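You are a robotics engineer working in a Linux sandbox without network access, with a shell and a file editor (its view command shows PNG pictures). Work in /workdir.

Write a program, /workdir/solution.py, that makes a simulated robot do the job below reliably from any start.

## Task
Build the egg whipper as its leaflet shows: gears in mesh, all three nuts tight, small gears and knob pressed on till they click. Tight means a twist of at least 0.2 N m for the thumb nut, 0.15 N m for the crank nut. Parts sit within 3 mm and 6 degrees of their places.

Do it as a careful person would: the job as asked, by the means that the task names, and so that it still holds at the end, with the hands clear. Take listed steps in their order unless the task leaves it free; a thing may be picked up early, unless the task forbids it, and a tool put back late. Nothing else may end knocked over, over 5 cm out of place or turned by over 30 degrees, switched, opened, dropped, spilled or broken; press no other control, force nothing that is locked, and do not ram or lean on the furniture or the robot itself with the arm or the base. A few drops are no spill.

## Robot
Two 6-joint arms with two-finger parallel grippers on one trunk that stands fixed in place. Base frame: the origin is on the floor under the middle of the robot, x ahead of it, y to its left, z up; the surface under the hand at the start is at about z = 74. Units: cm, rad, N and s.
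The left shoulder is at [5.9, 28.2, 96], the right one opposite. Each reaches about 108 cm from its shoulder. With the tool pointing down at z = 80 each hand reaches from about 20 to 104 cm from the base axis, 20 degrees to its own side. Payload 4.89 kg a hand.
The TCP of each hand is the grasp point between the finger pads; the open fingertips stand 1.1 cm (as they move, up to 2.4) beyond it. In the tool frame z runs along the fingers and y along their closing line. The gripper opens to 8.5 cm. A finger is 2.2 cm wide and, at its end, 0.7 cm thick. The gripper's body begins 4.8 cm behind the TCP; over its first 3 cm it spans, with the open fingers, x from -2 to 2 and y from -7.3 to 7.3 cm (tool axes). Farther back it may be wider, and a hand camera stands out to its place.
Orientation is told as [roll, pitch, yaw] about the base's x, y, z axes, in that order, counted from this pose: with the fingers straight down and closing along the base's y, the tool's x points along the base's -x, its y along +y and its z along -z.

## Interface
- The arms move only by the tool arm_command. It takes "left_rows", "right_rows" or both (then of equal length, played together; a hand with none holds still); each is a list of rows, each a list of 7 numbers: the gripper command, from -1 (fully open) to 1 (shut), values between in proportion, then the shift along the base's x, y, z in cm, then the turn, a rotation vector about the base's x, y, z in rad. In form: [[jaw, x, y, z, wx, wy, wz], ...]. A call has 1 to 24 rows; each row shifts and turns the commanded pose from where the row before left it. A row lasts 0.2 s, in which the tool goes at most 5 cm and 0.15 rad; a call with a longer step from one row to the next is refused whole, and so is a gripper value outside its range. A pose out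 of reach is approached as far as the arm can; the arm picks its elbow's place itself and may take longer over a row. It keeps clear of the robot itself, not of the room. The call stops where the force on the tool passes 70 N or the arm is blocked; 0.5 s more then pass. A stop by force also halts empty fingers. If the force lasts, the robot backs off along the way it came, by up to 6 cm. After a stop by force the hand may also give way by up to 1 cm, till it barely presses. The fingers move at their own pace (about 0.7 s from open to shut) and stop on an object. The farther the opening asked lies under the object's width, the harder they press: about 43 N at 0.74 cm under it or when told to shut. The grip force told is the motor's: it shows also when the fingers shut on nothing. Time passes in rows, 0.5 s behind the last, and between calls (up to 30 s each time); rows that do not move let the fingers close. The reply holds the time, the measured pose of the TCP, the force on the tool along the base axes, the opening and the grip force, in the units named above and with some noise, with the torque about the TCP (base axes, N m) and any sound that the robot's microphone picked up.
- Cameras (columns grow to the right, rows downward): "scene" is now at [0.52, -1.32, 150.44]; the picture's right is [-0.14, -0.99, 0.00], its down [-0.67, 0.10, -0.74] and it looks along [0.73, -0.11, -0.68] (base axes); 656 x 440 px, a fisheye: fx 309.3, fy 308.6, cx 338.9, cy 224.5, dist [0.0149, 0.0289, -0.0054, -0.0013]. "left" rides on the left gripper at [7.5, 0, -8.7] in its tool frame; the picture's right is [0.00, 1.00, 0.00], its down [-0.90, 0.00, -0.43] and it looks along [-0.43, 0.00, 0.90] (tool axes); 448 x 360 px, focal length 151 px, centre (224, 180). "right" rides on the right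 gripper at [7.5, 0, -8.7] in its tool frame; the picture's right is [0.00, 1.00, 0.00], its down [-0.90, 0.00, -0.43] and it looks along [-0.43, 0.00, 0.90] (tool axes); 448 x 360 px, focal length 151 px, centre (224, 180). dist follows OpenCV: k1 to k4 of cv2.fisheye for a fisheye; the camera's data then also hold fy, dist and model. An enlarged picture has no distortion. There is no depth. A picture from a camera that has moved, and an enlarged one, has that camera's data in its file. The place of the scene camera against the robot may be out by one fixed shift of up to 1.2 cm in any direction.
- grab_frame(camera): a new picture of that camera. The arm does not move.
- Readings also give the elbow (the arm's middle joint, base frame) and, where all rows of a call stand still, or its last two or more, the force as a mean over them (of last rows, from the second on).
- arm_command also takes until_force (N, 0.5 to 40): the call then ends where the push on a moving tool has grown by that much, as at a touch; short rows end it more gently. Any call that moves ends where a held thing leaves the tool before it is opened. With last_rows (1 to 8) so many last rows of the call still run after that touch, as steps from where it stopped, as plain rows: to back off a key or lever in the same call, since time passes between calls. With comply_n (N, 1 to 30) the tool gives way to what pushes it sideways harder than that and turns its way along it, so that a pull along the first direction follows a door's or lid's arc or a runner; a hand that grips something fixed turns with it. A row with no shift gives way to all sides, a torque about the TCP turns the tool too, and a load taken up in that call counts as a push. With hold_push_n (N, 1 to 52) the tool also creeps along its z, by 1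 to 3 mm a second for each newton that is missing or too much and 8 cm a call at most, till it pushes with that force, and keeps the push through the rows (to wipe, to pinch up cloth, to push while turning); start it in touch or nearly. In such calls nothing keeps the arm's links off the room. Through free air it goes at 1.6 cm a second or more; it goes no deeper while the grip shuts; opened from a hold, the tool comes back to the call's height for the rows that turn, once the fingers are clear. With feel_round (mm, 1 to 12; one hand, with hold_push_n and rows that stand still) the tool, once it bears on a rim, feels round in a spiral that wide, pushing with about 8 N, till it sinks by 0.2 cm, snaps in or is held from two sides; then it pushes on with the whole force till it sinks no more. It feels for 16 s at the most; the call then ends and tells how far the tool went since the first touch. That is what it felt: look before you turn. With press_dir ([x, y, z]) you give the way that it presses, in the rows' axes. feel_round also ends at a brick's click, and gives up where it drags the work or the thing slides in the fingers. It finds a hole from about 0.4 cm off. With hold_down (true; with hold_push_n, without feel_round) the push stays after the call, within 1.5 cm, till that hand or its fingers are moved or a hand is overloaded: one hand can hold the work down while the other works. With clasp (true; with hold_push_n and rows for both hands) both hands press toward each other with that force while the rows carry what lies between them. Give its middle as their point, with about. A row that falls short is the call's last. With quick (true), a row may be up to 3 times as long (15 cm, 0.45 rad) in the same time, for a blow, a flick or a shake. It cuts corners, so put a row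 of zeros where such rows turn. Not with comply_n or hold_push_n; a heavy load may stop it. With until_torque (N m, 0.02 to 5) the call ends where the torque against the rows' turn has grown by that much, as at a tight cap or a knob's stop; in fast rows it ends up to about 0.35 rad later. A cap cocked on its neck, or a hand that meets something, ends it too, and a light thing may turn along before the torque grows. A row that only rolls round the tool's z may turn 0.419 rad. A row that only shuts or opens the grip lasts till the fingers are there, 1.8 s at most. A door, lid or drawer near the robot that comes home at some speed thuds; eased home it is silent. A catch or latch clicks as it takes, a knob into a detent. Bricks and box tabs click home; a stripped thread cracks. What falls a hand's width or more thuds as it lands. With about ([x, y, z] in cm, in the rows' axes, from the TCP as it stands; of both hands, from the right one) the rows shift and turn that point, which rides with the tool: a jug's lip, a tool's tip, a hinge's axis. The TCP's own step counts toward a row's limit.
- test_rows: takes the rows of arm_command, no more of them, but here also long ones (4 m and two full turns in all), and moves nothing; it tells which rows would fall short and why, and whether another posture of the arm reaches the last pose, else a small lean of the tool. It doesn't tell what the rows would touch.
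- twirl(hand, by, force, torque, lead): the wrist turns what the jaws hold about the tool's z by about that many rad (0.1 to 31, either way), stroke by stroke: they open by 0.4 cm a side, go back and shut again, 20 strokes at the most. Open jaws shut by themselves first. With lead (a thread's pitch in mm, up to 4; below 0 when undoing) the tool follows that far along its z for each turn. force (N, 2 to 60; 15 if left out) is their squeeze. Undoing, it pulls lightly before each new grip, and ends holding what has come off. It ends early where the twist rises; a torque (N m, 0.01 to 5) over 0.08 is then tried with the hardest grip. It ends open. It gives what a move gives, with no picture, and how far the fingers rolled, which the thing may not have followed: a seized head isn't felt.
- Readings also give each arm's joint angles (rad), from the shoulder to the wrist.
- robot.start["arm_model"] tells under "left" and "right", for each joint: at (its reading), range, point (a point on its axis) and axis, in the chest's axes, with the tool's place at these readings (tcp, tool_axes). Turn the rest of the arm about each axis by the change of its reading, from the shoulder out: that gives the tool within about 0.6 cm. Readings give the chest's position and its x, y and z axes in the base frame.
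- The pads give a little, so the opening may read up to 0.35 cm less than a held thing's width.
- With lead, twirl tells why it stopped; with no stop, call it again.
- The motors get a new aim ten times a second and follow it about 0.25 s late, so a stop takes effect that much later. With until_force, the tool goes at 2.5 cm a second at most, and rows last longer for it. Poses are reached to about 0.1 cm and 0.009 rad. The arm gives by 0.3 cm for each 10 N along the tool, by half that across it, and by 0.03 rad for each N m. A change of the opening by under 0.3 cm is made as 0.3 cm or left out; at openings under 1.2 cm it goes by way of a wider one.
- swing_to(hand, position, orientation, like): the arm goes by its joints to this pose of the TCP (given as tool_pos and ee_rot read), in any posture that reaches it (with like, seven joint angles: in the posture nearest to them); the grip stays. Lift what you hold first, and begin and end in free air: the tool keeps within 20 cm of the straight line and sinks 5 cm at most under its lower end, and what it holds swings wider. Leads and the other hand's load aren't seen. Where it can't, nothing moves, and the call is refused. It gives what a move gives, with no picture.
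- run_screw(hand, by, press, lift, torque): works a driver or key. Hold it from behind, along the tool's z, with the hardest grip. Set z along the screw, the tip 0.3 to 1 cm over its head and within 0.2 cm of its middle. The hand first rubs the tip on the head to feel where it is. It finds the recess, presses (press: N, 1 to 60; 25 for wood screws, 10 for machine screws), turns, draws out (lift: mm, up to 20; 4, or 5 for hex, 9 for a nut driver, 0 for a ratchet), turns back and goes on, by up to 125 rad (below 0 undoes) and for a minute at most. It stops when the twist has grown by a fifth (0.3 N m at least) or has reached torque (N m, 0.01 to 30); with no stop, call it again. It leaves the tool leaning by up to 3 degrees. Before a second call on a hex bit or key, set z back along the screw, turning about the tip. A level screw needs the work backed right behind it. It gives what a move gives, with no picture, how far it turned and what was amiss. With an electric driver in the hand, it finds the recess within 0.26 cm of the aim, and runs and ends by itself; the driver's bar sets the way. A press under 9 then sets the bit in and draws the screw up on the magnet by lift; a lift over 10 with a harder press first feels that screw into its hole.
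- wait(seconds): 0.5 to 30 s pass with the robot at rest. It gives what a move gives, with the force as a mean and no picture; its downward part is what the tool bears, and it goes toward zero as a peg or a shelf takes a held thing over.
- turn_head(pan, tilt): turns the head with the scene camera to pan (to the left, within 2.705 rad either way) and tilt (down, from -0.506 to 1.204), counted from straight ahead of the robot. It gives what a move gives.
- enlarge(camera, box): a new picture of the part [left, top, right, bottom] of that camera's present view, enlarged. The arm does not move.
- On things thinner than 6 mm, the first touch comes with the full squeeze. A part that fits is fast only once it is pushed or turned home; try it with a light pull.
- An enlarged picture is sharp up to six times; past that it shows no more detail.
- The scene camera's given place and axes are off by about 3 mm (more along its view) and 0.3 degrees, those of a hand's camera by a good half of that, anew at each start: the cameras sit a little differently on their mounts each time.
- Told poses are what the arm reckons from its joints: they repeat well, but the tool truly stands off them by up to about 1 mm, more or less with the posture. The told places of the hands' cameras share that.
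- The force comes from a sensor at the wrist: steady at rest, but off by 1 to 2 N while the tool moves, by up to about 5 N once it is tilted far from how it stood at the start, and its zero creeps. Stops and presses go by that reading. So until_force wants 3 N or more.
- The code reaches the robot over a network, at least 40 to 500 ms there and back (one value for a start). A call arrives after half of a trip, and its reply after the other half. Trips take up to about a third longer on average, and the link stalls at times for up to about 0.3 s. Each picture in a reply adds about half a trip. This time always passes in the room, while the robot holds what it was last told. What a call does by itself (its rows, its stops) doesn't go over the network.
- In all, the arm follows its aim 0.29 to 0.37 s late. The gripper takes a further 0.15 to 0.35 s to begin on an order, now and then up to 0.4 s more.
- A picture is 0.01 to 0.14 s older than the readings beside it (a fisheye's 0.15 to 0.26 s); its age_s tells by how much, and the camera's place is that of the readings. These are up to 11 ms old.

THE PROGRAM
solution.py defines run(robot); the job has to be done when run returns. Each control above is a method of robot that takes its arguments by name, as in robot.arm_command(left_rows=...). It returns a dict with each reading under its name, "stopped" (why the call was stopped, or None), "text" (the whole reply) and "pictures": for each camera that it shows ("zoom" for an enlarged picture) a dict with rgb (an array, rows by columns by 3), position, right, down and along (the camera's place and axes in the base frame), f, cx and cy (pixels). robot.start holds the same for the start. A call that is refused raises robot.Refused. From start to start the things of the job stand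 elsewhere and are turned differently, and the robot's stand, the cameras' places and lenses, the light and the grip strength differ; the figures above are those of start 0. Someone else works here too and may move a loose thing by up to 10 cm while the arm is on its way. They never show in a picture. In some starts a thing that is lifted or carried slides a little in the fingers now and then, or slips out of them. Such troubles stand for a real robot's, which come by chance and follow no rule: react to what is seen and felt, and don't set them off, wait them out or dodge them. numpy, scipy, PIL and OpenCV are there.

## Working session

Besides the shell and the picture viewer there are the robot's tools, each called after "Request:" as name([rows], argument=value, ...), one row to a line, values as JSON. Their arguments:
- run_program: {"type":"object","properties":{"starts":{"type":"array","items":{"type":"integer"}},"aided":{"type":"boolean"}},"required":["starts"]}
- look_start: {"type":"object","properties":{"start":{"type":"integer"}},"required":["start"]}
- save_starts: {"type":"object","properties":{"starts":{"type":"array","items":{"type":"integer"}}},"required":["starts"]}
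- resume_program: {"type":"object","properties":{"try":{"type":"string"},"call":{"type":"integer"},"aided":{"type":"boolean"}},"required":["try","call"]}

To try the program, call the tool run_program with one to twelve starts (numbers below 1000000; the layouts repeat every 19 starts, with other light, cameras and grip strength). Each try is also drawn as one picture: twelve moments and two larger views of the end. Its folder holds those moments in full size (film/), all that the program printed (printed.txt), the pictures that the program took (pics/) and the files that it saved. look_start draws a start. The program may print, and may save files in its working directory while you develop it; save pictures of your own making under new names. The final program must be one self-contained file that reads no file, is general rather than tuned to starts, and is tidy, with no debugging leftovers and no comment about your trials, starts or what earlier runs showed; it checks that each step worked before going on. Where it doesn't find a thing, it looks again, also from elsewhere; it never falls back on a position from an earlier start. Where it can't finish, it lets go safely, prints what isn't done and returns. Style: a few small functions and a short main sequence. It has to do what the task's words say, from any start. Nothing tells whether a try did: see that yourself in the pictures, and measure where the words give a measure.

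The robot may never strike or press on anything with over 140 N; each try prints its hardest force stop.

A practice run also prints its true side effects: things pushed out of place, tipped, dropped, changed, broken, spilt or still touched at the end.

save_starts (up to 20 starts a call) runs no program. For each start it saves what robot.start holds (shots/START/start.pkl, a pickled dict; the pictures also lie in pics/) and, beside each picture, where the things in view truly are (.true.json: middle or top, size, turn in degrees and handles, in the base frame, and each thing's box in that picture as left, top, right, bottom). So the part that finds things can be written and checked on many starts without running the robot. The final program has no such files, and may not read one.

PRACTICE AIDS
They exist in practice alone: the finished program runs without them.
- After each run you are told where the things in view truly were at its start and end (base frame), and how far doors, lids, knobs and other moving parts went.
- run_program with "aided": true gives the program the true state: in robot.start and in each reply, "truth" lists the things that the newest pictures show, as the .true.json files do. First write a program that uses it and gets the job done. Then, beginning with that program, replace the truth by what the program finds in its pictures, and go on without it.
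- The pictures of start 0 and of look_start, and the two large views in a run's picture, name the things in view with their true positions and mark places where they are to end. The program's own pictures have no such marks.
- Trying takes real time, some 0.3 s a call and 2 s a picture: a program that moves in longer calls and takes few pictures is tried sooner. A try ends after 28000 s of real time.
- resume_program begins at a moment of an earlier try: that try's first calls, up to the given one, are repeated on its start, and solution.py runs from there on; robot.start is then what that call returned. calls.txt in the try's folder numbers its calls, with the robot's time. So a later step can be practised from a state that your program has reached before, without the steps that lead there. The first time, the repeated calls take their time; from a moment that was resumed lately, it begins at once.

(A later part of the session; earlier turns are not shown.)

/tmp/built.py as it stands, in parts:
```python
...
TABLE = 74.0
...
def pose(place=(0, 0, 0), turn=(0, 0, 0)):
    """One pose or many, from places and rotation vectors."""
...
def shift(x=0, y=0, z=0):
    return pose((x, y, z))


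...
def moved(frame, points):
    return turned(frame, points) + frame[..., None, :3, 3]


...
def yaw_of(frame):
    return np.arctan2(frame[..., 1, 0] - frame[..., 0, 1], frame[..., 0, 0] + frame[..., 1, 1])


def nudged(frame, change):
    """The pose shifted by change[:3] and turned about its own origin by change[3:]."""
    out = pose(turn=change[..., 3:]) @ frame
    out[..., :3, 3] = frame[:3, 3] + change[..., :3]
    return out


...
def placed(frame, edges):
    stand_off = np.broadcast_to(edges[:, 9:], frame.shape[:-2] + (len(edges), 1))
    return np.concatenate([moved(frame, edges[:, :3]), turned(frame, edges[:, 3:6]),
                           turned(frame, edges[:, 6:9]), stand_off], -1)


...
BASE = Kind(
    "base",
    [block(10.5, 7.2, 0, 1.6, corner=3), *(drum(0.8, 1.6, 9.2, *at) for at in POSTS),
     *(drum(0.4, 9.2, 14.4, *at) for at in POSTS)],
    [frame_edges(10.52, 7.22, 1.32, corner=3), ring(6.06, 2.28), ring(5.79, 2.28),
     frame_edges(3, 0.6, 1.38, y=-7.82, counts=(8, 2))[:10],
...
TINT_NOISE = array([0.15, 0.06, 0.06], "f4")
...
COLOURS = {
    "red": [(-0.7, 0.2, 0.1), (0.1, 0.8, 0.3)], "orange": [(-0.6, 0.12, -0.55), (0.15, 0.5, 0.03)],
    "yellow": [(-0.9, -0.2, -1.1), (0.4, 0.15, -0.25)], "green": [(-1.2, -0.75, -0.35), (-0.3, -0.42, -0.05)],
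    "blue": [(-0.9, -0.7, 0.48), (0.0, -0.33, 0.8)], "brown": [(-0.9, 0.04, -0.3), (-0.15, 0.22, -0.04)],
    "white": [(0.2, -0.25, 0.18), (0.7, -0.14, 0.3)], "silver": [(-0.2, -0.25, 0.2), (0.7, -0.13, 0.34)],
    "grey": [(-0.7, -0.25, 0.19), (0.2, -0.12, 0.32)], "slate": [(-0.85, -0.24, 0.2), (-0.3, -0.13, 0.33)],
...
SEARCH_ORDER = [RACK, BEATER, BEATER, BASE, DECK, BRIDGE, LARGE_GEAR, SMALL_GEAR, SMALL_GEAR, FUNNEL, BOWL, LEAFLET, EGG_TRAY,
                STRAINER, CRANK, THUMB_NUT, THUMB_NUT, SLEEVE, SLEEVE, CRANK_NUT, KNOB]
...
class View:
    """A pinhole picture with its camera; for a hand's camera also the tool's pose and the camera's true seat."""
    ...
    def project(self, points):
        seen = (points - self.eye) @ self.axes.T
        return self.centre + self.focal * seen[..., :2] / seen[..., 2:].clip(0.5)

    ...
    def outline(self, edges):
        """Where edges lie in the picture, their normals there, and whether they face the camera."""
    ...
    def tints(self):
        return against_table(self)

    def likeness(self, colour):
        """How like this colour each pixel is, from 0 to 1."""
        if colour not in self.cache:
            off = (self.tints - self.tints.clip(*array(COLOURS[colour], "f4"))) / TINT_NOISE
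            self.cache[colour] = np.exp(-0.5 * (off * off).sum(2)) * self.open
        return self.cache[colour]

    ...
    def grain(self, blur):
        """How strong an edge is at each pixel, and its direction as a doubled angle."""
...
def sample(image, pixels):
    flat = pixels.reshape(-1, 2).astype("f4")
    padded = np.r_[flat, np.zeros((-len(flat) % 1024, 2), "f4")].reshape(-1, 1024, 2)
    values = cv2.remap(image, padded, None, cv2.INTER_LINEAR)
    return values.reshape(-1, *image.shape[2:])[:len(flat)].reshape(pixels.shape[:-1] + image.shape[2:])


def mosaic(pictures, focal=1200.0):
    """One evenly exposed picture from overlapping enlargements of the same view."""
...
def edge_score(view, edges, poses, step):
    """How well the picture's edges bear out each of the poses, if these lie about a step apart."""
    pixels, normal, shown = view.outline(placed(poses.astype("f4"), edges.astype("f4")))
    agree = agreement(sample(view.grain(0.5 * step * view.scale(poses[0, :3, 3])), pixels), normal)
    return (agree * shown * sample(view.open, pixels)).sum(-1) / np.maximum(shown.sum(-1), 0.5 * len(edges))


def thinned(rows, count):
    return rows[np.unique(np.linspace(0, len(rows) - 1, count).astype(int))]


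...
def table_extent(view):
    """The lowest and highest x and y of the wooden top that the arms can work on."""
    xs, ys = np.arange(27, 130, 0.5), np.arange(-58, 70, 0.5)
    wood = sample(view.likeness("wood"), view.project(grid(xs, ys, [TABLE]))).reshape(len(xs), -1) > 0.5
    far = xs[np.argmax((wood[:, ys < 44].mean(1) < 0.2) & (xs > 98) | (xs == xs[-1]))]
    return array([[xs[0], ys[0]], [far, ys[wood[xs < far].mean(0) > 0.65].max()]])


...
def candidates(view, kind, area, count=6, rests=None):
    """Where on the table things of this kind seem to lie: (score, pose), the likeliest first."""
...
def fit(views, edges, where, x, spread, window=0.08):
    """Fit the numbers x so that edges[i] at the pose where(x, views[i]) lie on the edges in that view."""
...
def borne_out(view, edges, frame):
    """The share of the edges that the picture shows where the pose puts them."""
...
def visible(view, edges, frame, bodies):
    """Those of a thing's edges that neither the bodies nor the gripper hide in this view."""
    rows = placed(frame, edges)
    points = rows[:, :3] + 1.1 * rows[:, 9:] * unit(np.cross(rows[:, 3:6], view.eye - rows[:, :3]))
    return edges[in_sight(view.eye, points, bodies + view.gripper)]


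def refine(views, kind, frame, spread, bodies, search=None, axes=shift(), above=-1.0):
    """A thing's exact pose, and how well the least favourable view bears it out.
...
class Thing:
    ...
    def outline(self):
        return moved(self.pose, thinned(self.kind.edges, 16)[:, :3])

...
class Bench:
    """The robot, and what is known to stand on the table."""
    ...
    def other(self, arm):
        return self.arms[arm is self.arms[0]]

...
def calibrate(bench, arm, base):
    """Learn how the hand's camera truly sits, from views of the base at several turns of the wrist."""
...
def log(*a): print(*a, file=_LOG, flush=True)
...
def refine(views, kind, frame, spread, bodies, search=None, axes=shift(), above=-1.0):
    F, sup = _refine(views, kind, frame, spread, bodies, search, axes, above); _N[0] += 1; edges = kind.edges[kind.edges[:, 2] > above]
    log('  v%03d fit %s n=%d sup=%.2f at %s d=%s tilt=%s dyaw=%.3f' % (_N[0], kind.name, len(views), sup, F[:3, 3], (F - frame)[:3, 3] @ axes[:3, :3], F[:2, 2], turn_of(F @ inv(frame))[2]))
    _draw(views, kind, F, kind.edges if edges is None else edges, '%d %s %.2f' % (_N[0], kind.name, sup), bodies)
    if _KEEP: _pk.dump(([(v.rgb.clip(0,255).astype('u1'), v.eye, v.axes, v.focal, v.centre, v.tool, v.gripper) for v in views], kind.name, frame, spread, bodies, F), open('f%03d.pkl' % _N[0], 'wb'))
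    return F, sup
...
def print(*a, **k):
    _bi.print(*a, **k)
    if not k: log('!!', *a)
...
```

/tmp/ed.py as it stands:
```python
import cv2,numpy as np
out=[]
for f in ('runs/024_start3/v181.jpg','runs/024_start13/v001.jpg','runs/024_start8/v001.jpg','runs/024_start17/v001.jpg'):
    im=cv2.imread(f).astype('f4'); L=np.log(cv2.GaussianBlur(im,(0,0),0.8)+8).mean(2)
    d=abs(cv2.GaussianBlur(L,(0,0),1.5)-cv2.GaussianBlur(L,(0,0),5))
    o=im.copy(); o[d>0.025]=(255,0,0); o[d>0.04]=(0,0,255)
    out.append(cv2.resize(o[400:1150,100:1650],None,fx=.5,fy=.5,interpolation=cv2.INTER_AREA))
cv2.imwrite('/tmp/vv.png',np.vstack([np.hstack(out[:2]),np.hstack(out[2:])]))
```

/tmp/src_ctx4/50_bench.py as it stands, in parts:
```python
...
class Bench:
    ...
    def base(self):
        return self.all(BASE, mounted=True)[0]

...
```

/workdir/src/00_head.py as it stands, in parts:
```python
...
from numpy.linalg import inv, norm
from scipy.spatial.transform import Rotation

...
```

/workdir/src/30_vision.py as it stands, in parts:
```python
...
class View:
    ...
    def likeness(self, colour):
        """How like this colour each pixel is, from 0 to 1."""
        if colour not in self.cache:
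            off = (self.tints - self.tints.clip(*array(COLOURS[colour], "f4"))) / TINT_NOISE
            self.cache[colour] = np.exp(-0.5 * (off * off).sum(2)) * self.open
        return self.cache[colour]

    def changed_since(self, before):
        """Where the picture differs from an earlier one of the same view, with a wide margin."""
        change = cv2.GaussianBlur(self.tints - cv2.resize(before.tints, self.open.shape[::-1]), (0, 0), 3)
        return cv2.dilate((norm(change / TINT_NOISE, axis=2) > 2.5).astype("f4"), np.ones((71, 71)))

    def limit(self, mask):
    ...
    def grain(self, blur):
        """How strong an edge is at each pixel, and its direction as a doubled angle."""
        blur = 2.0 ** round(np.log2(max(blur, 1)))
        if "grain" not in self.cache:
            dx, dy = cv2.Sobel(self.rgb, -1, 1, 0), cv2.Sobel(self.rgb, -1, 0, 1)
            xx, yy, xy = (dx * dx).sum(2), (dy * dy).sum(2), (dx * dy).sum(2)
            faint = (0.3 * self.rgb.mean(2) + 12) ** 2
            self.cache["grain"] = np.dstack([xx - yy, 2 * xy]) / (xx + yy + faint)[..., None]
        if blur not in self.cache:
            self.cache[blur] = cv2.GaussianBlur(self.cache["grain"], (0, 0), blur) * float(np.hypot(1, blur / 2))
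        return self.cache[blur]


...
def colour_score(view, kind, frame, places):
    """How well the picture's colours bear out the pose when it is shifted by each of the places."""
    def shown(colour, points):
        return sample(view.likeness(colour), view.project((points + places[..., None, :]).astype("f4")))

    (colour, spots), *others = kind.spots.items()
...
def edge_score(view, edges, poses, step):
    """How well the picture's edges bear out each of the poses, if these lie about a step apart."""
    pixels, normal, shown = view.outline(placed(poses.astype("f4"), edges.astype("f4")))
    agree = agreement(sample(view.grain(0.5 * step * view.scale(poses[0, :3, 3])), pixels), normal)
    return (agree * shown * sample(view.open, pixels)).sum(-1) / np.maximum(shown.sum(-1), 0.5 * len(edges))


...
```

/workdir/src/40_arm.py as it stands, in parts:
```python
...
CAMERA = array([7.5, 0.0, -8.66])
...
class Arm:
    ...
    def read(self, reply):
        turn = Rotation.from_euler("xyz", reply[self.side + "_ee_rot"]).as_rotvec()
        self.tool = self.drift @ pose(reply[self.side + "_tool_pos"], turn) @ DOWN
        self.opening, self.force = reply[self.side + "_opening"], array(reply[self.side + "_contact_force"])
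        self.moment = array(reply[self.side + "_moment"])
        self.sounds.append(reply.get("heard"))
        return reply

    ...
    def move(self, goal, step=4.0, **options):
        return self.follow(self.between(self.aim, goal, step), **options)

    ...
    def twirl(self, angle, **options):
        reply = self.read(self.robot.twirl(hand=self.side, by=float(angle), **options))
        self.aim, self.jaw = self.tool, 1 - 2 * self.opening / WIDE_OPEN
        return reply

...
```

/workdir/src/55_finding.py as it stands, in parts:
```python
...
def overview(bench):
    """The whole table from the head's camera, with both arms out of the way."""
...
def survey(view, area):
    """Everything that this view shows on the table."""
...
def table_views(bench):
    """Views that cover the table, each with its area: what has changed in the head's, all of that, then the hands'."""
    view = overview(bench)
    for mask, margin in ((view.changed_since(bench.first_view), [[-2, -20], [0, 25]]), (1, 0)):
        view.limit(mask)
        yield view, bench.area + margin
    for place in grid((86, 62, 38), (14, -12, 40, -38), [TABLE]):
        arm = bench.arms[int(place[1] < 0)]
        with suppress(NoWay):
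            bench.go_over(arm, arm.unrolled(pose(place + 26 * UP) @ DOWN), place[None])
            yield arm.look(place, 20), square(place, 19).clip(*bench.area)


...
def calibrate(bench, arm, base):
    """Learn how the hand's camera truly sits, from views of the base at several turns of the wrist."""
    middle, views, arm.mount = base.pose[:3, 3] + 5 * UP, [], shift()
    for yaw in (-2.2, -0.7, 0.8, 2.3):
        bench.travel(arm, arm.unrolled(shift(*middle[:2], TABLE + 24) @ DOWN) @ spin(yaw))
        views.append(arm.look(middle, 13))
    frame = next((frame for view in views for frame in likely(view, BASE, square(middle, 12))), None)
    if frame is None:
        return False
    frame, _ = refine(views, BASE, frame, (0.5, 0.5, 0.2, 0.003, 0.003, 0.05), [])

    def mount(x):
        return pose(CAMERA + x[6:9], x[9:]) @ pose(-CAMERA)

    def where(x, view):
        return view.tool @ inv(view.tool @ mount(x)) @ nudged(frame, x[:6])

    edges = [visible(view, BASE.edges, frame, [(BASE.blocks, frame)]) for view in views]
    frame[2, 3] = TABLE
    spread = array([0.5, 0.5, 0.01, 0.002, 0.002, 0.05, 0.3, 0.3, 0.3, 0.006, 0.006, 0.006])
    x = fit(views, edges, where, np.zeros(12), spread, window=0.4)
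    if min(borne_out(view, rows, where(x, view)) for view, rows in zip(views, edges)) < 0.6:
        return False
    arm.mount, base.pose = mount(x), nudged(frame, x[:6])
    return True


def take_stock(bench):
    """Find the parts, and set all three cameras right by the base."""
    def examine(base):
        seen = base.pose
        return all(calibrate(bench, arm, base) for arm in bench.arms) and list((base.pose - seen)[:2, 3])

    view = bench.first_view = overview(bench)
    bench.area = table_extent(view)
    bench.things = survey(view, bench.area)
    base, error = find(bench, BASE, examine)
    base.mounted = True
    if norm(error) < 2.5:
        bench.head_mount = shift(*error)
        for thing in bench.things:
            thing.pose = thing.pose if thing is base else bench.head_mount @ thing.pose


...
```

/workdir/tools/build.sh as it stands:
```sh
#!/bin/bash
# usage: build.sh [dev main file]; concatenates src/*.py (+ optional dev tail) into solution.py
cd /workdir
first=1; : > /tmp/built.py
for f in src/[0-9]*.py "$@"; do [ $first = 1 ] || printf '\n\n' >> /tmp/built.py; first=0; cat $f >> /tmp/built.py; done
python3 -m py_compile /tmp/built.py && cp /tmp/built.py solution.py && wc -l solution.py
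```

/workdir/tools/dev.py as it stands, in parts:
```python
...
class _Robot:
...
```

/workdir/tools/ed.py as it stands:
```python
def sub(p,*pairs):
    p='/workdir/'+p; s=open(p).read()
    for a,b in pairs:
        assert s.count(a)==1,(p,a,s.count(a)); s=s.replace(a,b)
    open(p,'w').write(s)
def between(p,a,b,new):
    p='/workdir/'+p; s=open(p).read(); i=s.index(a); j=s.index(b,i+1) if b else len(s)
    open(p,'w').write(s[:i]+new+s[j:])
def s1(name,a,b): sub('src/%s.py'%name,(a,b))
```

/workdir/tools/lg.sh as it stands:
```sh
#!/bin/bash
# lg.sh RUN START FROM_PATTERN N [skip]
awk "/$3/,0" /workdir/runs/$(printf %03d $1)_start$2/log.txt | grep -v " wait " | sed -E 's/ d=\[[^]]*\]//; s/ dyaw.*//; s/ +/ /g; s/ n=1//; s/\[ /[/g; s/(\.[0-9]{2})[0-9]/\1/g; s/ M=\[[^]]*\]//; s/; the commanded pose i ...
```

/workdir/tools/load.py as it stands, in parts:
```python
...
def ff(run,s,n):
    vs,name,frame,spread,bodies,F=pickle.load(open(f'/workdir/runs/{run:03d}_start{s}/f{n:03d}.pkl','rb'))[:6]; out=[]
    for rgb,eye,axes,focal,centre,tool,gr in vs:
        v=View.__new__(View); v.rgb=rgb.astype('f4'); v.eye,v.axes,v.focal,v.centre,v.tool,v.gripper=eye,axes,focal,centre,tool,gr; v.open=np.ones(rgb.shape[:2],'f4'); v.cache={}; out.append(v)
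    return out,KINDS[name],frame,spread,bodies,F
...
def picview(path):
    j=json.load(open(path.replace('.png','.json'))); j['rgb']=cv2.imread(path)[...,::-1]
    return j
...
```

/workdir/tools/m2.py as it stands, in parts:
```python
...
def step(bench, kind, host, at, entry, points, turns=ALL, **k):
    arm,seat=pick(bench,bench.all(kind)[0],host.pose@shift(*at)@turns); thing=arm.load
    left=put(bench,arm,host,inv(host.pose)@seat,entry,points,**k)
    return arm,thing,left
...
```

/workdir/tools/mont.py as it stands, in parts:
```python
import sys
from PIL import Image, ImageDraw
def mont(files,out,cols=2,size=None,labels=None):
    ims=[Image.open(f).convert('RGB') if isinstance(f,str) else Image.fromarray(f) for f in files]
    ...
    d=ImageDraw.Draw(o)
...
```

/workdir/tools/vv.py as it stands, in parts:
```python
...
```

View /workdir/runs/028_start80/film.png

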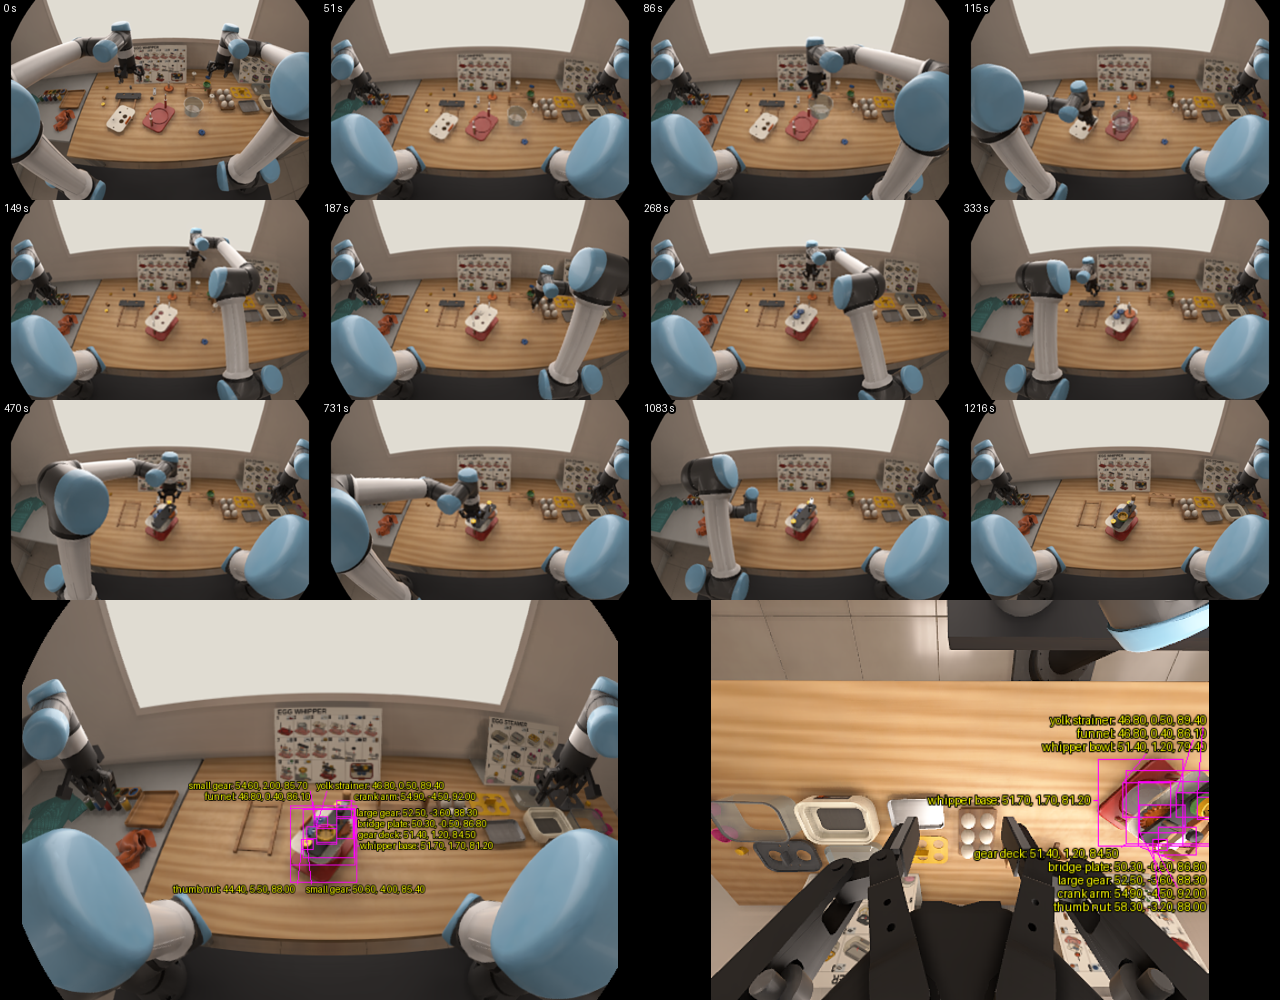

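```bash
cd /workdir && ls runs/028_start80/pics | sed -n 200,206p; grep -c truth runs/028_start80/full.txt; grep -A3 "^#370" runs/028_start80/full.txt | cut -c1-400; ls runs/028_start80 | grep -v "^[fv][0-9]" | tr '\n' ' '; tools/lg.sh 28 80 "step 12 " 200 | grep -E "^ v|step" | cut -c1-70 | head -70 | paste - - 
```

```text
244_zoom.png
246_zoom.json
246_zoom.png
251_zoom.json
251_zoom.png
254_zoom.json
254_zoom.png
0
#370 twirl time: 1055.1
left_tool_pos: [52.37, -3.41, 94.56]
left_ee_rot: [0.012, 0.005, -2.63]
left_contact_force: [-0.3, 0.4, -0.6]
calls.txt film film.png full.txt log.txt pics printed.txt solution.py state_cal.pkl state_s00.pkl state_s01.pkl state_s02.pkl state_s03.pkl state_s04.pkl state_s05.pkl state_s06.pkl state_s07.pkl state_s08.pkl state_s09.pkl state_s10.pkl state_s11.pkl state_s12.pkl state_s13.pkl state_s14.pkl state_s15.pkl state_s16.pkl -- step 12 crank call 317	 v126 crank 0.93 at [77.29 4.4 73.96] tilt=[-0. 0.]
 v127 crank n=2 0.92 at [77.30 4.40 73.97] tilt=[-0. 0.]	 v128 crank 0.93 at [77.34 4.40 73.98] tilt=[0.00 -0.00]
 v129 bridge 0.93 at [51.20 1.04 86.42] tilt=[0. 0.]	 v130 large gear 0.99 at [52.44 -3.68 83.72] tilt=[-0.00 -0. ]
 v131 crank 0.89 at [62.39 -3.64 95.82 ] tilt=[-0.00 -0.00]	 v132 crank 0.91 at [52.4 -3.67 93.79] tilt=[-0.00 0.00]
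 v133 crank 0.96 at [52.47 -3.65 90.83 ] tilt=[-0.14 -0.12]	-- step 13 crank nut call 337
 v134 crank nut 1.00 at [67.53 6.14 74.01] tilt=[0. 0.]	 v135 crank nut n=2 0.92 at [67.55 6.18 74.04] tilt=[-0. 0.]
 v136 crank nut 0.85 at [67.51 6.19 74.05] tilt=[-0.00 -0.00]	 v137 bridge 0.95 at [51.19 1.05 86.42] tilt=[0. 0.]
 v138 large gear 0.83 at [52.44 -3.66 83.72] tilt=[-0.00 -0. ]	 v139 crank nut 0.98 at [59.91 -2.90 95.84] tilt=[0. -0.00]
 v140 crank nut 0.94 at [52.43 -3.67 93.8 ] tilt=[-0.00 0.00]	 v141 crank nut 0.92 at [52.47 -3.71 93.81] tilt=[-0.00 -0.00]
 v142 crank nut 0.98 at [52.47 -3.63 91.87] tilt=[0.00 0.00]	-- step 14 knob call 373
 v143 knob 0.65 at [67.78 42.01 75.14] tilt=[0.68 0.72]	 v144 knob 0.86 at [69.81 44.10 75.15] tilt=[-0.68 -0.73 ]
 v145 knob 0.86 at [69.79 44.08 75.15] tilt=[-0.68 -0.72]	 v146 knob 0.69 at [67.77 42.03 75.13] tilt=[0.69 0.72]
 v147 knob 0.38 at [67.91 42.19 74.00] tilt=[0. -0.]	 v148 knob 0.53 at [68.94 43.27 73.99] tilt=[0. 0.]
 v149 knob 0.49 at [70.80 45.12 75.15 ] tilt=[-0.68 -0.72]	 v150 knob 0.45 at [68.82 43.04 75.15] tilt=[0.68 0.72]
 v151 overview	 v152 knob n=2 0.82 at [69.79 44.07 75.12] tilt=[-0.68 -0.72]
 v153 knob 0.80 at [69.76 44.04 75.18] tilt=[-0.69 -0.72]	 v154 knob 0.81 at [69.74 44.04 75.16] tilt=[-0.68 -0.72]
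 v155 knob 0.80 at [69.74 44.04 75.16] tilt=[-0.68 -0.72]	 v156 knob 0.83 at [69.73 44.03 75.16] tilt=[-0.68 -0.72]
 v157 knob 0.86 at [69.75 44.06 78.11] tilt=[-0.69 -0.72 ]	 v158 knob 0.83 at [40.09 35.52 76.03] tilt=[-0. 0.00]
 v159 knob 0.97 at [39.90 35.45 74.02] tilt=[-0. -0.]	 v160 knob 1.00 at [39.90 35.45 74.01] tilt=[-0. 0.]
 v161 knob 0.29 at [39.44 36.62 75.15 ] tilt=[-0.42 0.90]	 v162 knob 0.12 at [38.39 39.32 75.14] tilt=[0.22 -0.97]
 v163 knob 0.33 at [40.78 36.14 75.15] tilt=[-0.82 -0.56]	 v164 knob 0.28 at [38.27 34.81 75.15] tilt=[0.92 0.38]
 v165 knob 0.16 at [39.02 37.78 74.00] tilt=[-0. -0.]	 v166 knob n=2 0.80 at [39.90 35.46 74.02] tilt=[-0. -0.]
 v167 knob 0.87 at [39.89 35.49 74.05] tilt=[0.00 -0.00]	 v168 bridge 0.94 at [51.24 1.02 86.42] tilt=[-0. 0.]
 v169 crank 0.97 at [52.34 -3.63 90.76] tilt=[0. 0.]	 v170 knob 0.91 at [64.47 -1.91 96.12] tilt=[0.00 -0. ]
 v171 knob 0.87 at [57.79 -4.78 94.29 ] tilt=[-0.00 -0.00]	 v172 knob 0.83 at [57.75 -4.78 91.82] tilt=[-0.00 -0.00]
-- step 15 funnel call 429	 v173 funnel 1.00 at [72.45 -33.67 76.76] tilt=[-0. -0.]
 v174 funnel n=2 0.98 at [72.46 -33.67 76.77] tilt=[0. 0.]	 v175 funnel 0.94 at [72.52 -33.67 76.77 ] tilt=[-0.00 0.00]
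 v176 bridge 0.86 at [51.39 1.08 86.42] tilt=[-0. 0.]	 v177 bridge 0.94 at [51.44 1.04 86.42] tilt=[-0. 0.]
 v178 funnel 0.75 at [43.26 7.01 90.21] tilt=[-0.00 0.00]	 v179 funnel 0.95 at [43.34 6.86 90.15] tilt=[-0.01 0.03]
 v180 funnel 0.93 at [46.88 0.33 88.17] tilt=[-0.00 0.00]	 v181 funnel 0.96 at [46.95 0.32 88.16] tilt=[0.00 0.00]
 v182 funnel 0.93 at [46.84 0.33 88.16] tilt=[0.00 0.00]	 v183 funnel 0.99 at [46.88 0.32 82.82] tilt=[0.00 0.00]
-- step 16 strainer call 454	 v184 strainer 0.42 at [69.08 -59.75 74.00] tilt=[-0. 0.]
 v185 strainer 0.26 at [68.99 -61.08 74.02 ] tilt=[-0. 0.]	 v186 strainer 0.44 at [69.10 -59.73 74.02] tilt=[-0. 0.]
 v187 strainer 0.33 at [74.05 -66.03 74.01] tilt=[0. -0.]	 v188 strainer 0.36 at [68.93 -65.45 74.00] tilt=[0. -0.]
 v189 overview	 v190 strainer 1.00 at [82.90 -38.50 74.00] tilt=[-0. 0.]
```

```bash
cd /workdir && python3 tools/vv.py 26 55/1 >/dev/null 2>&1; python3 - <<'E'
import cv2,numpy as np,pickle
ims=[]
for n in (129,137,168,176):
    vs=pickle.load(open(f'/workdir/runs/028_start80/f{n:03d}.pkl','rb'))[0]; ims.append(cv2.resize(vs[-1][0][...,::-1],(560,450)))
cv2.imwrite('/tmp/vv.png',np.vstack([np.hstack(ims[:2]),np.hstack(ims[2:])]))
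E
tools/lg.sh 28 80 "step 13 " 40 1 420 | grep twirl | sed 's/.*open=//'; grep -A16 -E "^#(359|362|365|370) " runs/028_start80/full.txt | grep -E "moment|twist|rolled" | grep -v right_
```

```text
3.76 [('fingers rolled', 19.02), ('strokes', 7)]
3.76 [('fingers rolled', 15.70), ('strokes', 6)]
3.67 the twist at the wrist rose to the torque asked for [('fingers rolled', 9.56), ('strokes', 7)]
3.76 [('fingers rolled', 5.20), ('strokes', 3)]
left_moment: [0.04, -0.02, 0.01]
left_moment: [-0.02, -0.05, 0.01]
left_moment: [-0.07, 0.11, 0.0]
left_moment: [-0.06, -0.04, 0.02]
```

View /tmp/vv.png

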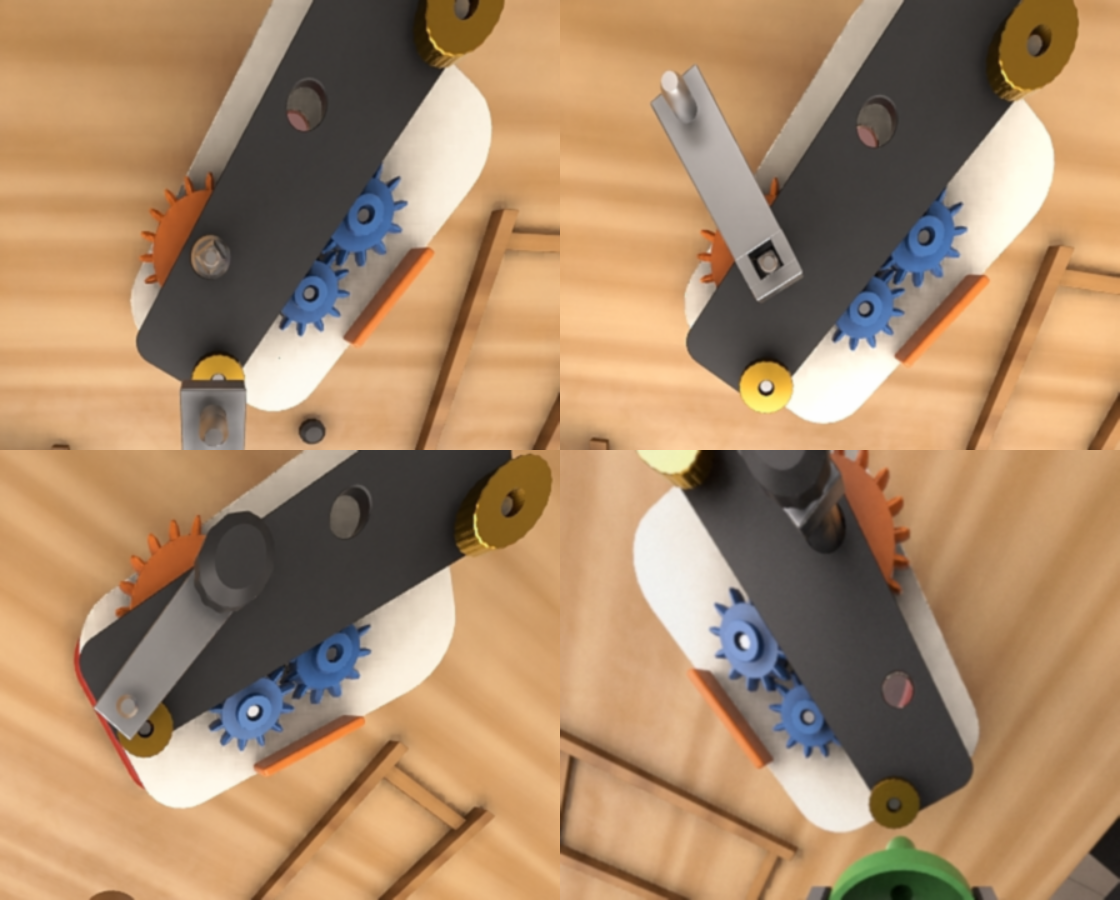

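```bash
cd /workdir && cat runs/028_start70/calls.txt | cut -c1-100 | tail -3; cat > /tmp/s1.py <<'E'
exec(open('/workdir/tools/load.py').read())
import resource; resource.setrlimit(resource.RLIMIT_AS,(6<<30,6<<30))
for s in (70,78,74,79):
    P=[picview(p) for p in sorted(glob.glob(f'/workdir/runs/028_start{s}/pics/*_zoom.png'))[:6]]
    v=View(mosaic(P)); area=table_extent(v); print(s,v.rgb.shape,area.ravel())
    for kind in dict.fromkeys(SEARCH_ORDER):
        t=time.time(); m0=resource.getrusage(0).ru_maxrss
        c=candidates(v,kind,area); m=resource.getrusage(0).ru_maxrss
        if kind is BASE or time.time()-t>3 or m>m0+2e5: print('  ',kind.name,'%.1fs'%(time.time()-t),m//1000,'MB',[(round(float(a),2),g[:2,3],round(float(np.degrees(yaw_of(g))))) for a,g in c[:2]])
    print('  peak',m//1000)
E
OMP_NUM_THREADS=1 python3 /tmp/s1.py; free -m; python3 tools/vv.py 28 74/1 74/2 79/2 79/3
```

```text
7 7.9 s enlarge
8 8.2 s enlarge
9 8.4 s enlarge
70 (1171, 1734, 3) [ 27.  -58.  109.   54.5]
   base 1.1s 467 MB [(0.73, array([52.167, -3.06 ]), 173), (0.42, array([52.156, -3.057]), -7)]
  peak 630
78 (1171, 1734, 3) [ 27.  -58.  113.5  53.5]
   base 1.0s 630 MB [(0.73, array([58.571, -6.607]), 176), (0.33, array([57.953, -5.775]), -4)]
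  peak 630
74 (1171, 1734, 3) [ 27.  -58.  109.5  59.5]
   base 1.1s 630 MB [(0.69, array([52.508,  2.194]), 93), (0.53, array([51.855,  2.147]), -86)]
  peak 649
79 (1171, 1734, 3) [ 27. -58. 104.  64.]
   base 1.1s 649 MB [(0.79, array([58.554,  4.34 ]), -94), (0.45, array([57.949,  4.397]), 81)]
  peak 649
               total        used        free      shared  buff/cache   available
Mem:            3984         409        2976          13         892        3575
Swap:              0           0           0
```

View /tmp/vv.png

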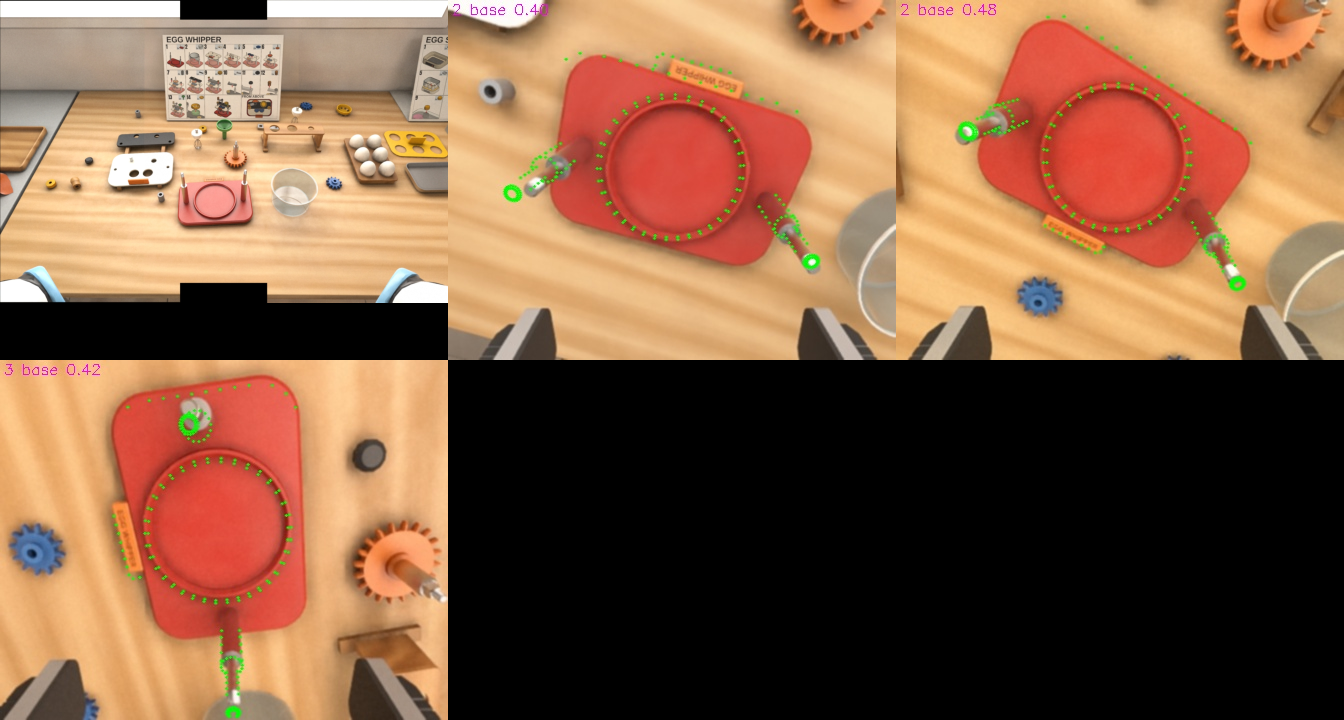

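```bash
cd /workdir && cat > /tmp/c1.py <<'E'
exec(open('/workdir/tools/load.py').read())
import re
from scipy.optimize import least_squares
def go(views, frame):
    def mount(x): return pose(CAMERA + x[6:9], x[9:]) @ pose(-CAMERA)
    def where(x, view): return view.tool @ inv(view.tool @ mount(x)) @ nudged(frame, x[:6])
    spread = array([0.5, 0.5, 0.01, 0.002, 0.002, 0.05, 0.3, 0.3, 0.3, 0.006, 0.006, 0.006])
    seen = [refine([view], BASE, frame, (0.8, 0.8, 0.6, 0.003, 0.003, 0.05), []) for view in views]
    edges = [visible(view, BASE.edges, f, [(BASE.blocks, f)]) for view,(f,_) in zip(views,seen)]
    frame[2, 3] = TABLE
    pts=thinned(BASE.edges,12)[:,:3]
    x0 = least_squares(lambda x: np.r_[np.ravel([moved(where(x, view)-f, pts) for view, (f,_) in zip(views, seen)]) / 0.1, x / spread], np.zeros(12), loss='cauchy').x
    x = fit(views, edges, where, x0, spread, window=0.12)
    xo = fit(views, edges, where, 0*x0, spread, window=0.4)
    sup=lambda x: min(borne_out(view, rows, where(x, view)) for view, rows in zip(views, edges))
    return min(s for _,s in seen), sup(x0), sup(x), sup(xo), x, xo
for d in sorted(glob.glob('/workdir/runs/02[58]_*')):
    run,s=int(d[-11:-8] if d[-8]=='_' else d.split('/')[-1][:3]),int(d.split('start')[1])
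    for n in re.findall(r'v(\d+) fit base n=4',open(d+'/log.txt').read())[:2]:
        vs,k,fr,sp,b,F=ff(run,s,int(n))
        a,b0,c,o,x,xo=go(vs,fr.copy())
        if c<.85 or o<.85 or abs(x-xo)[6:9].max()>.05: print(run,s,n,'single %.2f init %.2f new %.2f old %.2f'%(a,b0,c,o),x[6:9],x[9:]*1000,(x-xo)[6:9],flush=True)
E
OMP_NUM_THREADS=1 python3 /tmp/c1.py
```

```text
25 38 002 single 0.70 init 0.86 new 0.85 old 0.84 [ 0.058  0.143 -0.049] [-2.26   0.838 -0.352] [-0.001  0.001  0.001]
25 39 002 single 0.84 init 0.84 new 0.84 old 0.84 [-0.115  0.062  0.231] [ 1.059  1.642 -0.11 ] [ 0.002 -0.002  0.   ]
25 40 002 single 0.73 init 0.83 new 0.84 old 0.84 [-0.06   0.071  0.11 ] [ 0.232  0.385 -0.261] [ 0.002  0.002 -0.   ]
25 44 002 single 0.72 init 0.86 new 0.84 old 0.85 [-0.166 -0.151  0.215] [-4.467  0.898  0.383] [-0.    -0.001  0.001]
25 44 003 single 0.84 init 0.83 new 0.84 old 0.84 [-0.029 -0.006 -0.086] [-0.162  1.419  0.005] [ 0.003 -0.001  0.001]
25 47 002 single 0.76 init 0.83 new 0.84 old 0.84 [-0.135 -0.052  0.126] [ 2.449 -1.186  0.809] [-0.003 -0.002 -0.   ]
25 47 003 single 0.88 init 0.88 new 0.87 old 0.60 [ 0.135 -0.165 -0.519] [2.525 1.822 0.809] [ 0.114  0.017 -0.434]
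25 52 003 single 0.68 init 0.84 new 0.85 old 0.85 [-0.067 -0.085  0.056] [0.069 2.268 0.1  ] [0.001 0.001 0.001]
28 74 002 single 0.64 init 0.53 new 0.86 old 0.50 [ 0.474 -0.129 -0.538] [-0.398  0.943  0.362] [0.431 0.039 0.001]
28 77 002 single 0.73 init 0.81 new 0.83 old 0.84 [ 0.104  0.139 -0.498] [-0.975 -1.19  -0.451] [ 0.003 -0.001  0.002]
28 79 003 single 0.71 init 0.85 new 0.86 old 0.41 [-0.353  0.249  0.188] [-2.363  2.59  -0.559] [-0.157  0.191  0.003]
```

```bash
cd /workdir && cat > /tmp/e.py <<'E'
exec(open('/workdir/tools/ed.py').read())
between('src/55_finding.py','''    frame, _ = refine(views, BASE, frame, (0.5, 0.5, 0.2''','''    arm.mount, base.pose = mount(x)''','''    singly = [refine([view], BASE, frame, (0.8, 0.8, 0.6, 0.003, 0.003, 0.05), [])[0] for view in views]
    edges = [visible(view, BASE.edges, seen, [(BASE.blocks, seen)]) for view, seen in zip(views, singly)]
    spread = array([0.5, 0.5, 0.01, 0.002, 0.002, 0.05, 0.3, 0.3, 0.3, 0.006, 0.006, 0.006])

    def mount(x):
        return pose(CAMERA + x[6:9], x[9:]) @ pose(-CAMERA)

    def where(x, view):
        return view.tool @ inv(view.tool @ mount(x)) @ nudged(frame, x[:6])

    def misfits(x):
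        gaps = [moved(where(x, view) - seen, thinned(BASE.edges, 12)[:, :3]) for view, seen in zip(views, singly)]
        return np.r_[np.ravel(gaps) / 0.1, x / spread]

    x = fit(views, edges, where, least_squares(misfits, np.zeros(12), loss="cauchy").x, spread, window=0.12)
    if min(borne_out(view, rows, where(x, view)) for view, rows in zip(views, edges)) < 0.68:
        return False
''')
s1('00_head','from scipy.spatial','from scipy.optimize import least_squares\nfrom scipy.spatial')
s1('30_vision','''            off = (self.tints - self.tints.clip(*array(COLOURS[colour], "f4"))) / TINT_NOISE
            self.cache[colour] = np.exp(-0.5 * (off * off).sum(2)) * self.open
''','''            channels = zip(np.moveaxis(self.tints, 2, 0), *COLOURS[colour], TINT_NOISE)
            off = sum(((values - values.clip(low, high)) / noise) ** 2 for values, low, high, noise in channels)
            self.cache[colour] = np.exp(-0.5 * off) * self.open
''')
s1('30_vision','''        """Where the picture differs from an earlier one of the same view, with a wide margin."""
        change = cv2.GaussianBlur(self.tints - cv2.resize(before.tints, self.open.shape[::-1]), (0, 0), 3)
        return cv2.dilate((norm(change / TINT_NOISE, axis=2) > 2.5).astype("f4"), np.ones((71, 71)))
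''','''        """Where the picture differs from an earlier thumbnail of the same view, with a wide margin."""
        change = cv2.GaussianBlur(self.thumbnail() - before, (0, 0), 1)
        mask = cv2.dilate((norm(change / TINT_NOISE, axis=2) > 2.5).astype("f4"), np.ones((24, 24)))
        return cv2.resize(mask, self.open.shape[::-1])
''')
s1('30_vision','''    def changed_since(''','''    def thumbnail(self):
        return cv2.resize(self.tints, (580, 390), interpolation=cv2.INTER_AREA)

    def changed_since(''')
s1('30_vision','''            dx, dy = cv2.Sobel(self.rgb, -1, 1, 0), cv2.Sobel(self.rgb, -1, 0, 1)
            xx, yy, xy = (dx * dx).sum(2), (dy * dy).sum(2), (dx * dy).sum(2)
            faint = (0.3 * self.rgb.mean(2) + 12) ** 2
            self.cache["grain"] = np.dstack([xx - yy, 2 * xy]) / (xx + yy + faint)[..., None]
''','''            grain, strength = np.zeros(self.open.shape + (2,), "f4"), (0.3 * self.rgb.mean(2) + 12) ** 2
            for channel in np.moveaxis(self.rgb, 2, 0):
                dx, dy = cv2.Sobel(channel, -1, 1, 0), cv2.Sobel(channel, -1, 0, 1)
                grain[..., 0] += dx * dx - dy * dy
                grain[..., 1] += 2 * dx * dy
                strength += dx * dx + dy * dy
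            self.cache["grain"] = grain / strength[..., None]
''')
s1('30_vision','''    pixels, normal, shown = view.outline(placed(poses.astype("f4"), edges.astype("f4")))
    agree =''','''    if len(poses) > 2000:
        return np.concatenate([edge_score(view, edges, some, step) for some in np.array_split(poses, 2)])
    pixels, normal, shown = view.outline(placed(poses.astype("f4"), edges.astype("f4")))
    agree =''')
s1('30_vision','''    def shown(colour, points):
        return sample(view.likeness(colour), view.project((points + places[..., None, :]).astype("f4")))
''','''    def shown(colour, points):
        return sum(sample(view.likeness(colour), view.project((point + places).astype("f4"))) for point in np.moveaxis(points, -2, 0))
''') if 0 else None
s1('55_finding','view = bench.first_view = overview(bench)\n    bench.area = table_extent(view)','view = overview(bench)\n    bench.first_view, bench.area = view.thumbnail(), table_extent(view)')
E
python3 /tmp/e.py; cat > /tmp/s1.py <<'E'
exec(open('/workdir/tools/load.py').read())
import tracemalloc,resource
print('base',resource.getrusage(0).ru_maxrss//1000)
tracemalloc.start()
def pk(n): c,p=tracemalloc.get_traced_memory(); print(n,c>>20,p>>20,end='; '); tracemalloc.reset_peak()
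s=70
P=[picview(p) for p in sorted(glob.glob(f'/workdir/runs/028_start{s}/pics/*_zoom.png'))[:6]]
m=mosaic(P); pk('mosaic'); v=View(m); del m; pk('view'); v.tints; pk('tints'); area=table_extent(v); pk('ext'); v.grain(1); pk('grain')
_l=likely
def likely(view,kind,area,count=6):
    r=_l(view,kind,area,count); pk(kind.name); return r
t=time.time(); T=survey(v,area); print(len(T),time.time()-t,resource.getrusage(0).ru_maxrss//1000, list(v.cache))
E
OMP_NUM_THREADS=1 python3 /tmp/s1.py
```

```text
base 99
mosaic 30 103; view 38 77; tints 61 110; ext 69 84; grain 100 154; rack 139 166; beater 131 172; beater 131 172; base 154 170; deck 154 170; bridge 146 162; large gear 146 178; small gear 146 184; small gear 146 184; funnel 146 184; bowl 146 166; leaflet 154 170; egg tray 146 162; strainer 146 196; crank 146 162; thumb nut 154 175; thumb nut 154 175; sleeve 146 184; sleeve 147 184; crank nut 147 184; knob 154 184; 21 21.72713613510132 357 ['grain', 1.0, 4.0, 2.0, 8.0]
```

```bash
cd /workdir
cat > tools/jam.py <<'E'
def _see(b, tag):
    T = b.robot.grab_frame(camera='scene').get('truth') or []
    log('SEE', tag, *['%s %s y%s t%s;' % (t['name'][:5], t['centre'], t['yaw'], t.get('tilt')) for t in T if t['name'] in ('small gear', 'crank arm', 'large gear', 'beater')])
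def run(robot):
    b = Bench(_Robot(robot)); arm, other = b.arms; other.jaw = 1.0
    _see(b, 'start')
    for k in range(12):
        r = arm.twirl(3 if k < 3 else 15, torque=0.21, lead=1.25); _see(b, 'screw%d %s' % (k, r.get('fingers rolled')))
        if r['stopped'] and 'torque' in r['stopped']: break
    other.move(other.aim @ shift(z=-9), 1.5); other.move(shift(0, -10, 10) @ other.aim)
    for k in range(14):
        r = arm.twirl(2.6); _see(b, 'turn%d %s %s' % (k, r.get('fingers rolled'), r['stopped']))
    for k in range(4):
        r = arm.twirl(-1.3); _see(b, 'back%d %s %s' % (k, r.get('fingers rolled'), r['stopped']))
    snap_ = b.robot.enlarge(camera='left', box=[100, 20, 348, 220])
E
tools/build.sh tools/dev.py tools/jam.py; sed -n 355,360p runs/028_start80/calls.txt | cut -c1-150
```

```text
1822 solution.py
355 815.7 s enlarge
356 818.0 s arm_command
357 822.1 s arm_command
358 824.3 s arm_command
359 891.1 s twirl
360 892.1 s arm_command
```

Request:
resume_program(try="028_start80", call=358, aided=true)

```text
start 80: the program ran to its end; ended at 1092 s after 64 calls; force stops 0; side effects: whip crank nut is still touched; picture: runs/029_start80/film.png
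truly, at the start (base frame, cm): whipper base middle [51.7, 1.7, 81.2], turned 148.0 degrees; whipper bowl middle [55.6, -21.1, 77.8], turned -82.0 degrees; gear deck middle [50.2, 26.2, 76.6], turned -26.0 degrees; bridge plate middle [69.6, 23.8, 75.8], turned -93.0 degrees; beater middle [88.0, -27.4, 78.2], turned 46.0 degrees; beater middle [62.8, -35.6, 78.2], turned -136.0 degrees; large gear middle [76.7, -6.4, 78.5], turned 121.0 degrees; spacer sleeve middle [86.2, 33.8, 75.3], turned 54.0 degrees; spacer sleeve middle [79.2, 23.3, 75.3], turned 44.0 degrees; crank arm middle [74.7, 4.4, 75.2], turned 180.0 degrees; funnel middle [72.4, -33.6, 80.1], turned -93.0 degrees; yolk strainer middle [82.8, -38.5, 74.9], turned -166.0 degrees; small gear middle [38.7, -24.7, 74.8], turned 24.0 degrees; small gear middle [91.0, -41.3, 74.8], turned -74.0 degrees; thumb nut middle [80.6, 43.9, 74.8], turned 143.0 degrees; thumb nut middle [62.7, 42.2, 74.8], turned -177.0 degrees
truly, at the end (base frame, cm): whipper base middle [51.7, 1.7, 81.2], turned 148.0 degrees; whipper bowl middle [51.4, 1.2, 79.4], turned -29.0 degrees; gear deck middle [51.4, 1.2, 84.5], turned 148.0 degrees; bridge plate middle [50.3, -0.5, 86.8], turned 148.0 degrees; beater middle [54.3, 1.7, 81.5], turned -4.0 degrees; beater middle [50.7, 3.9, 81.5], turned -116.0 degrees; large gear middle [52.6, -3.6, 88.3], turned -64.0 degrees; spacer sleeve middle [58.3, -3.3, 85.1], turned 53.0 degrees; spacer sleeve middle [44.4, 5.5, 85.1], turned 50.0 degrees; crank arm middle [54.9, -2.5, 92.0], turned 25.0 degrees; funnel middle [72.4, -33.6, 80.1], turned -93.0 degrees; yolk strainer middle [82.8, -38.5, 74.9], turned -166.0 degrees; small gear middle [54.3, 1.7, 85.4], turned -21.0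 degrees; small gear middle [50.7, 3.9, 85.4], turned -23.0 degrees; thumb nut middle [44.4, 5.5, 88.0], turned 109.0 degrees; thumb nut middle [58.3, -3.2, 88.0], turned 154.0 degrees
```

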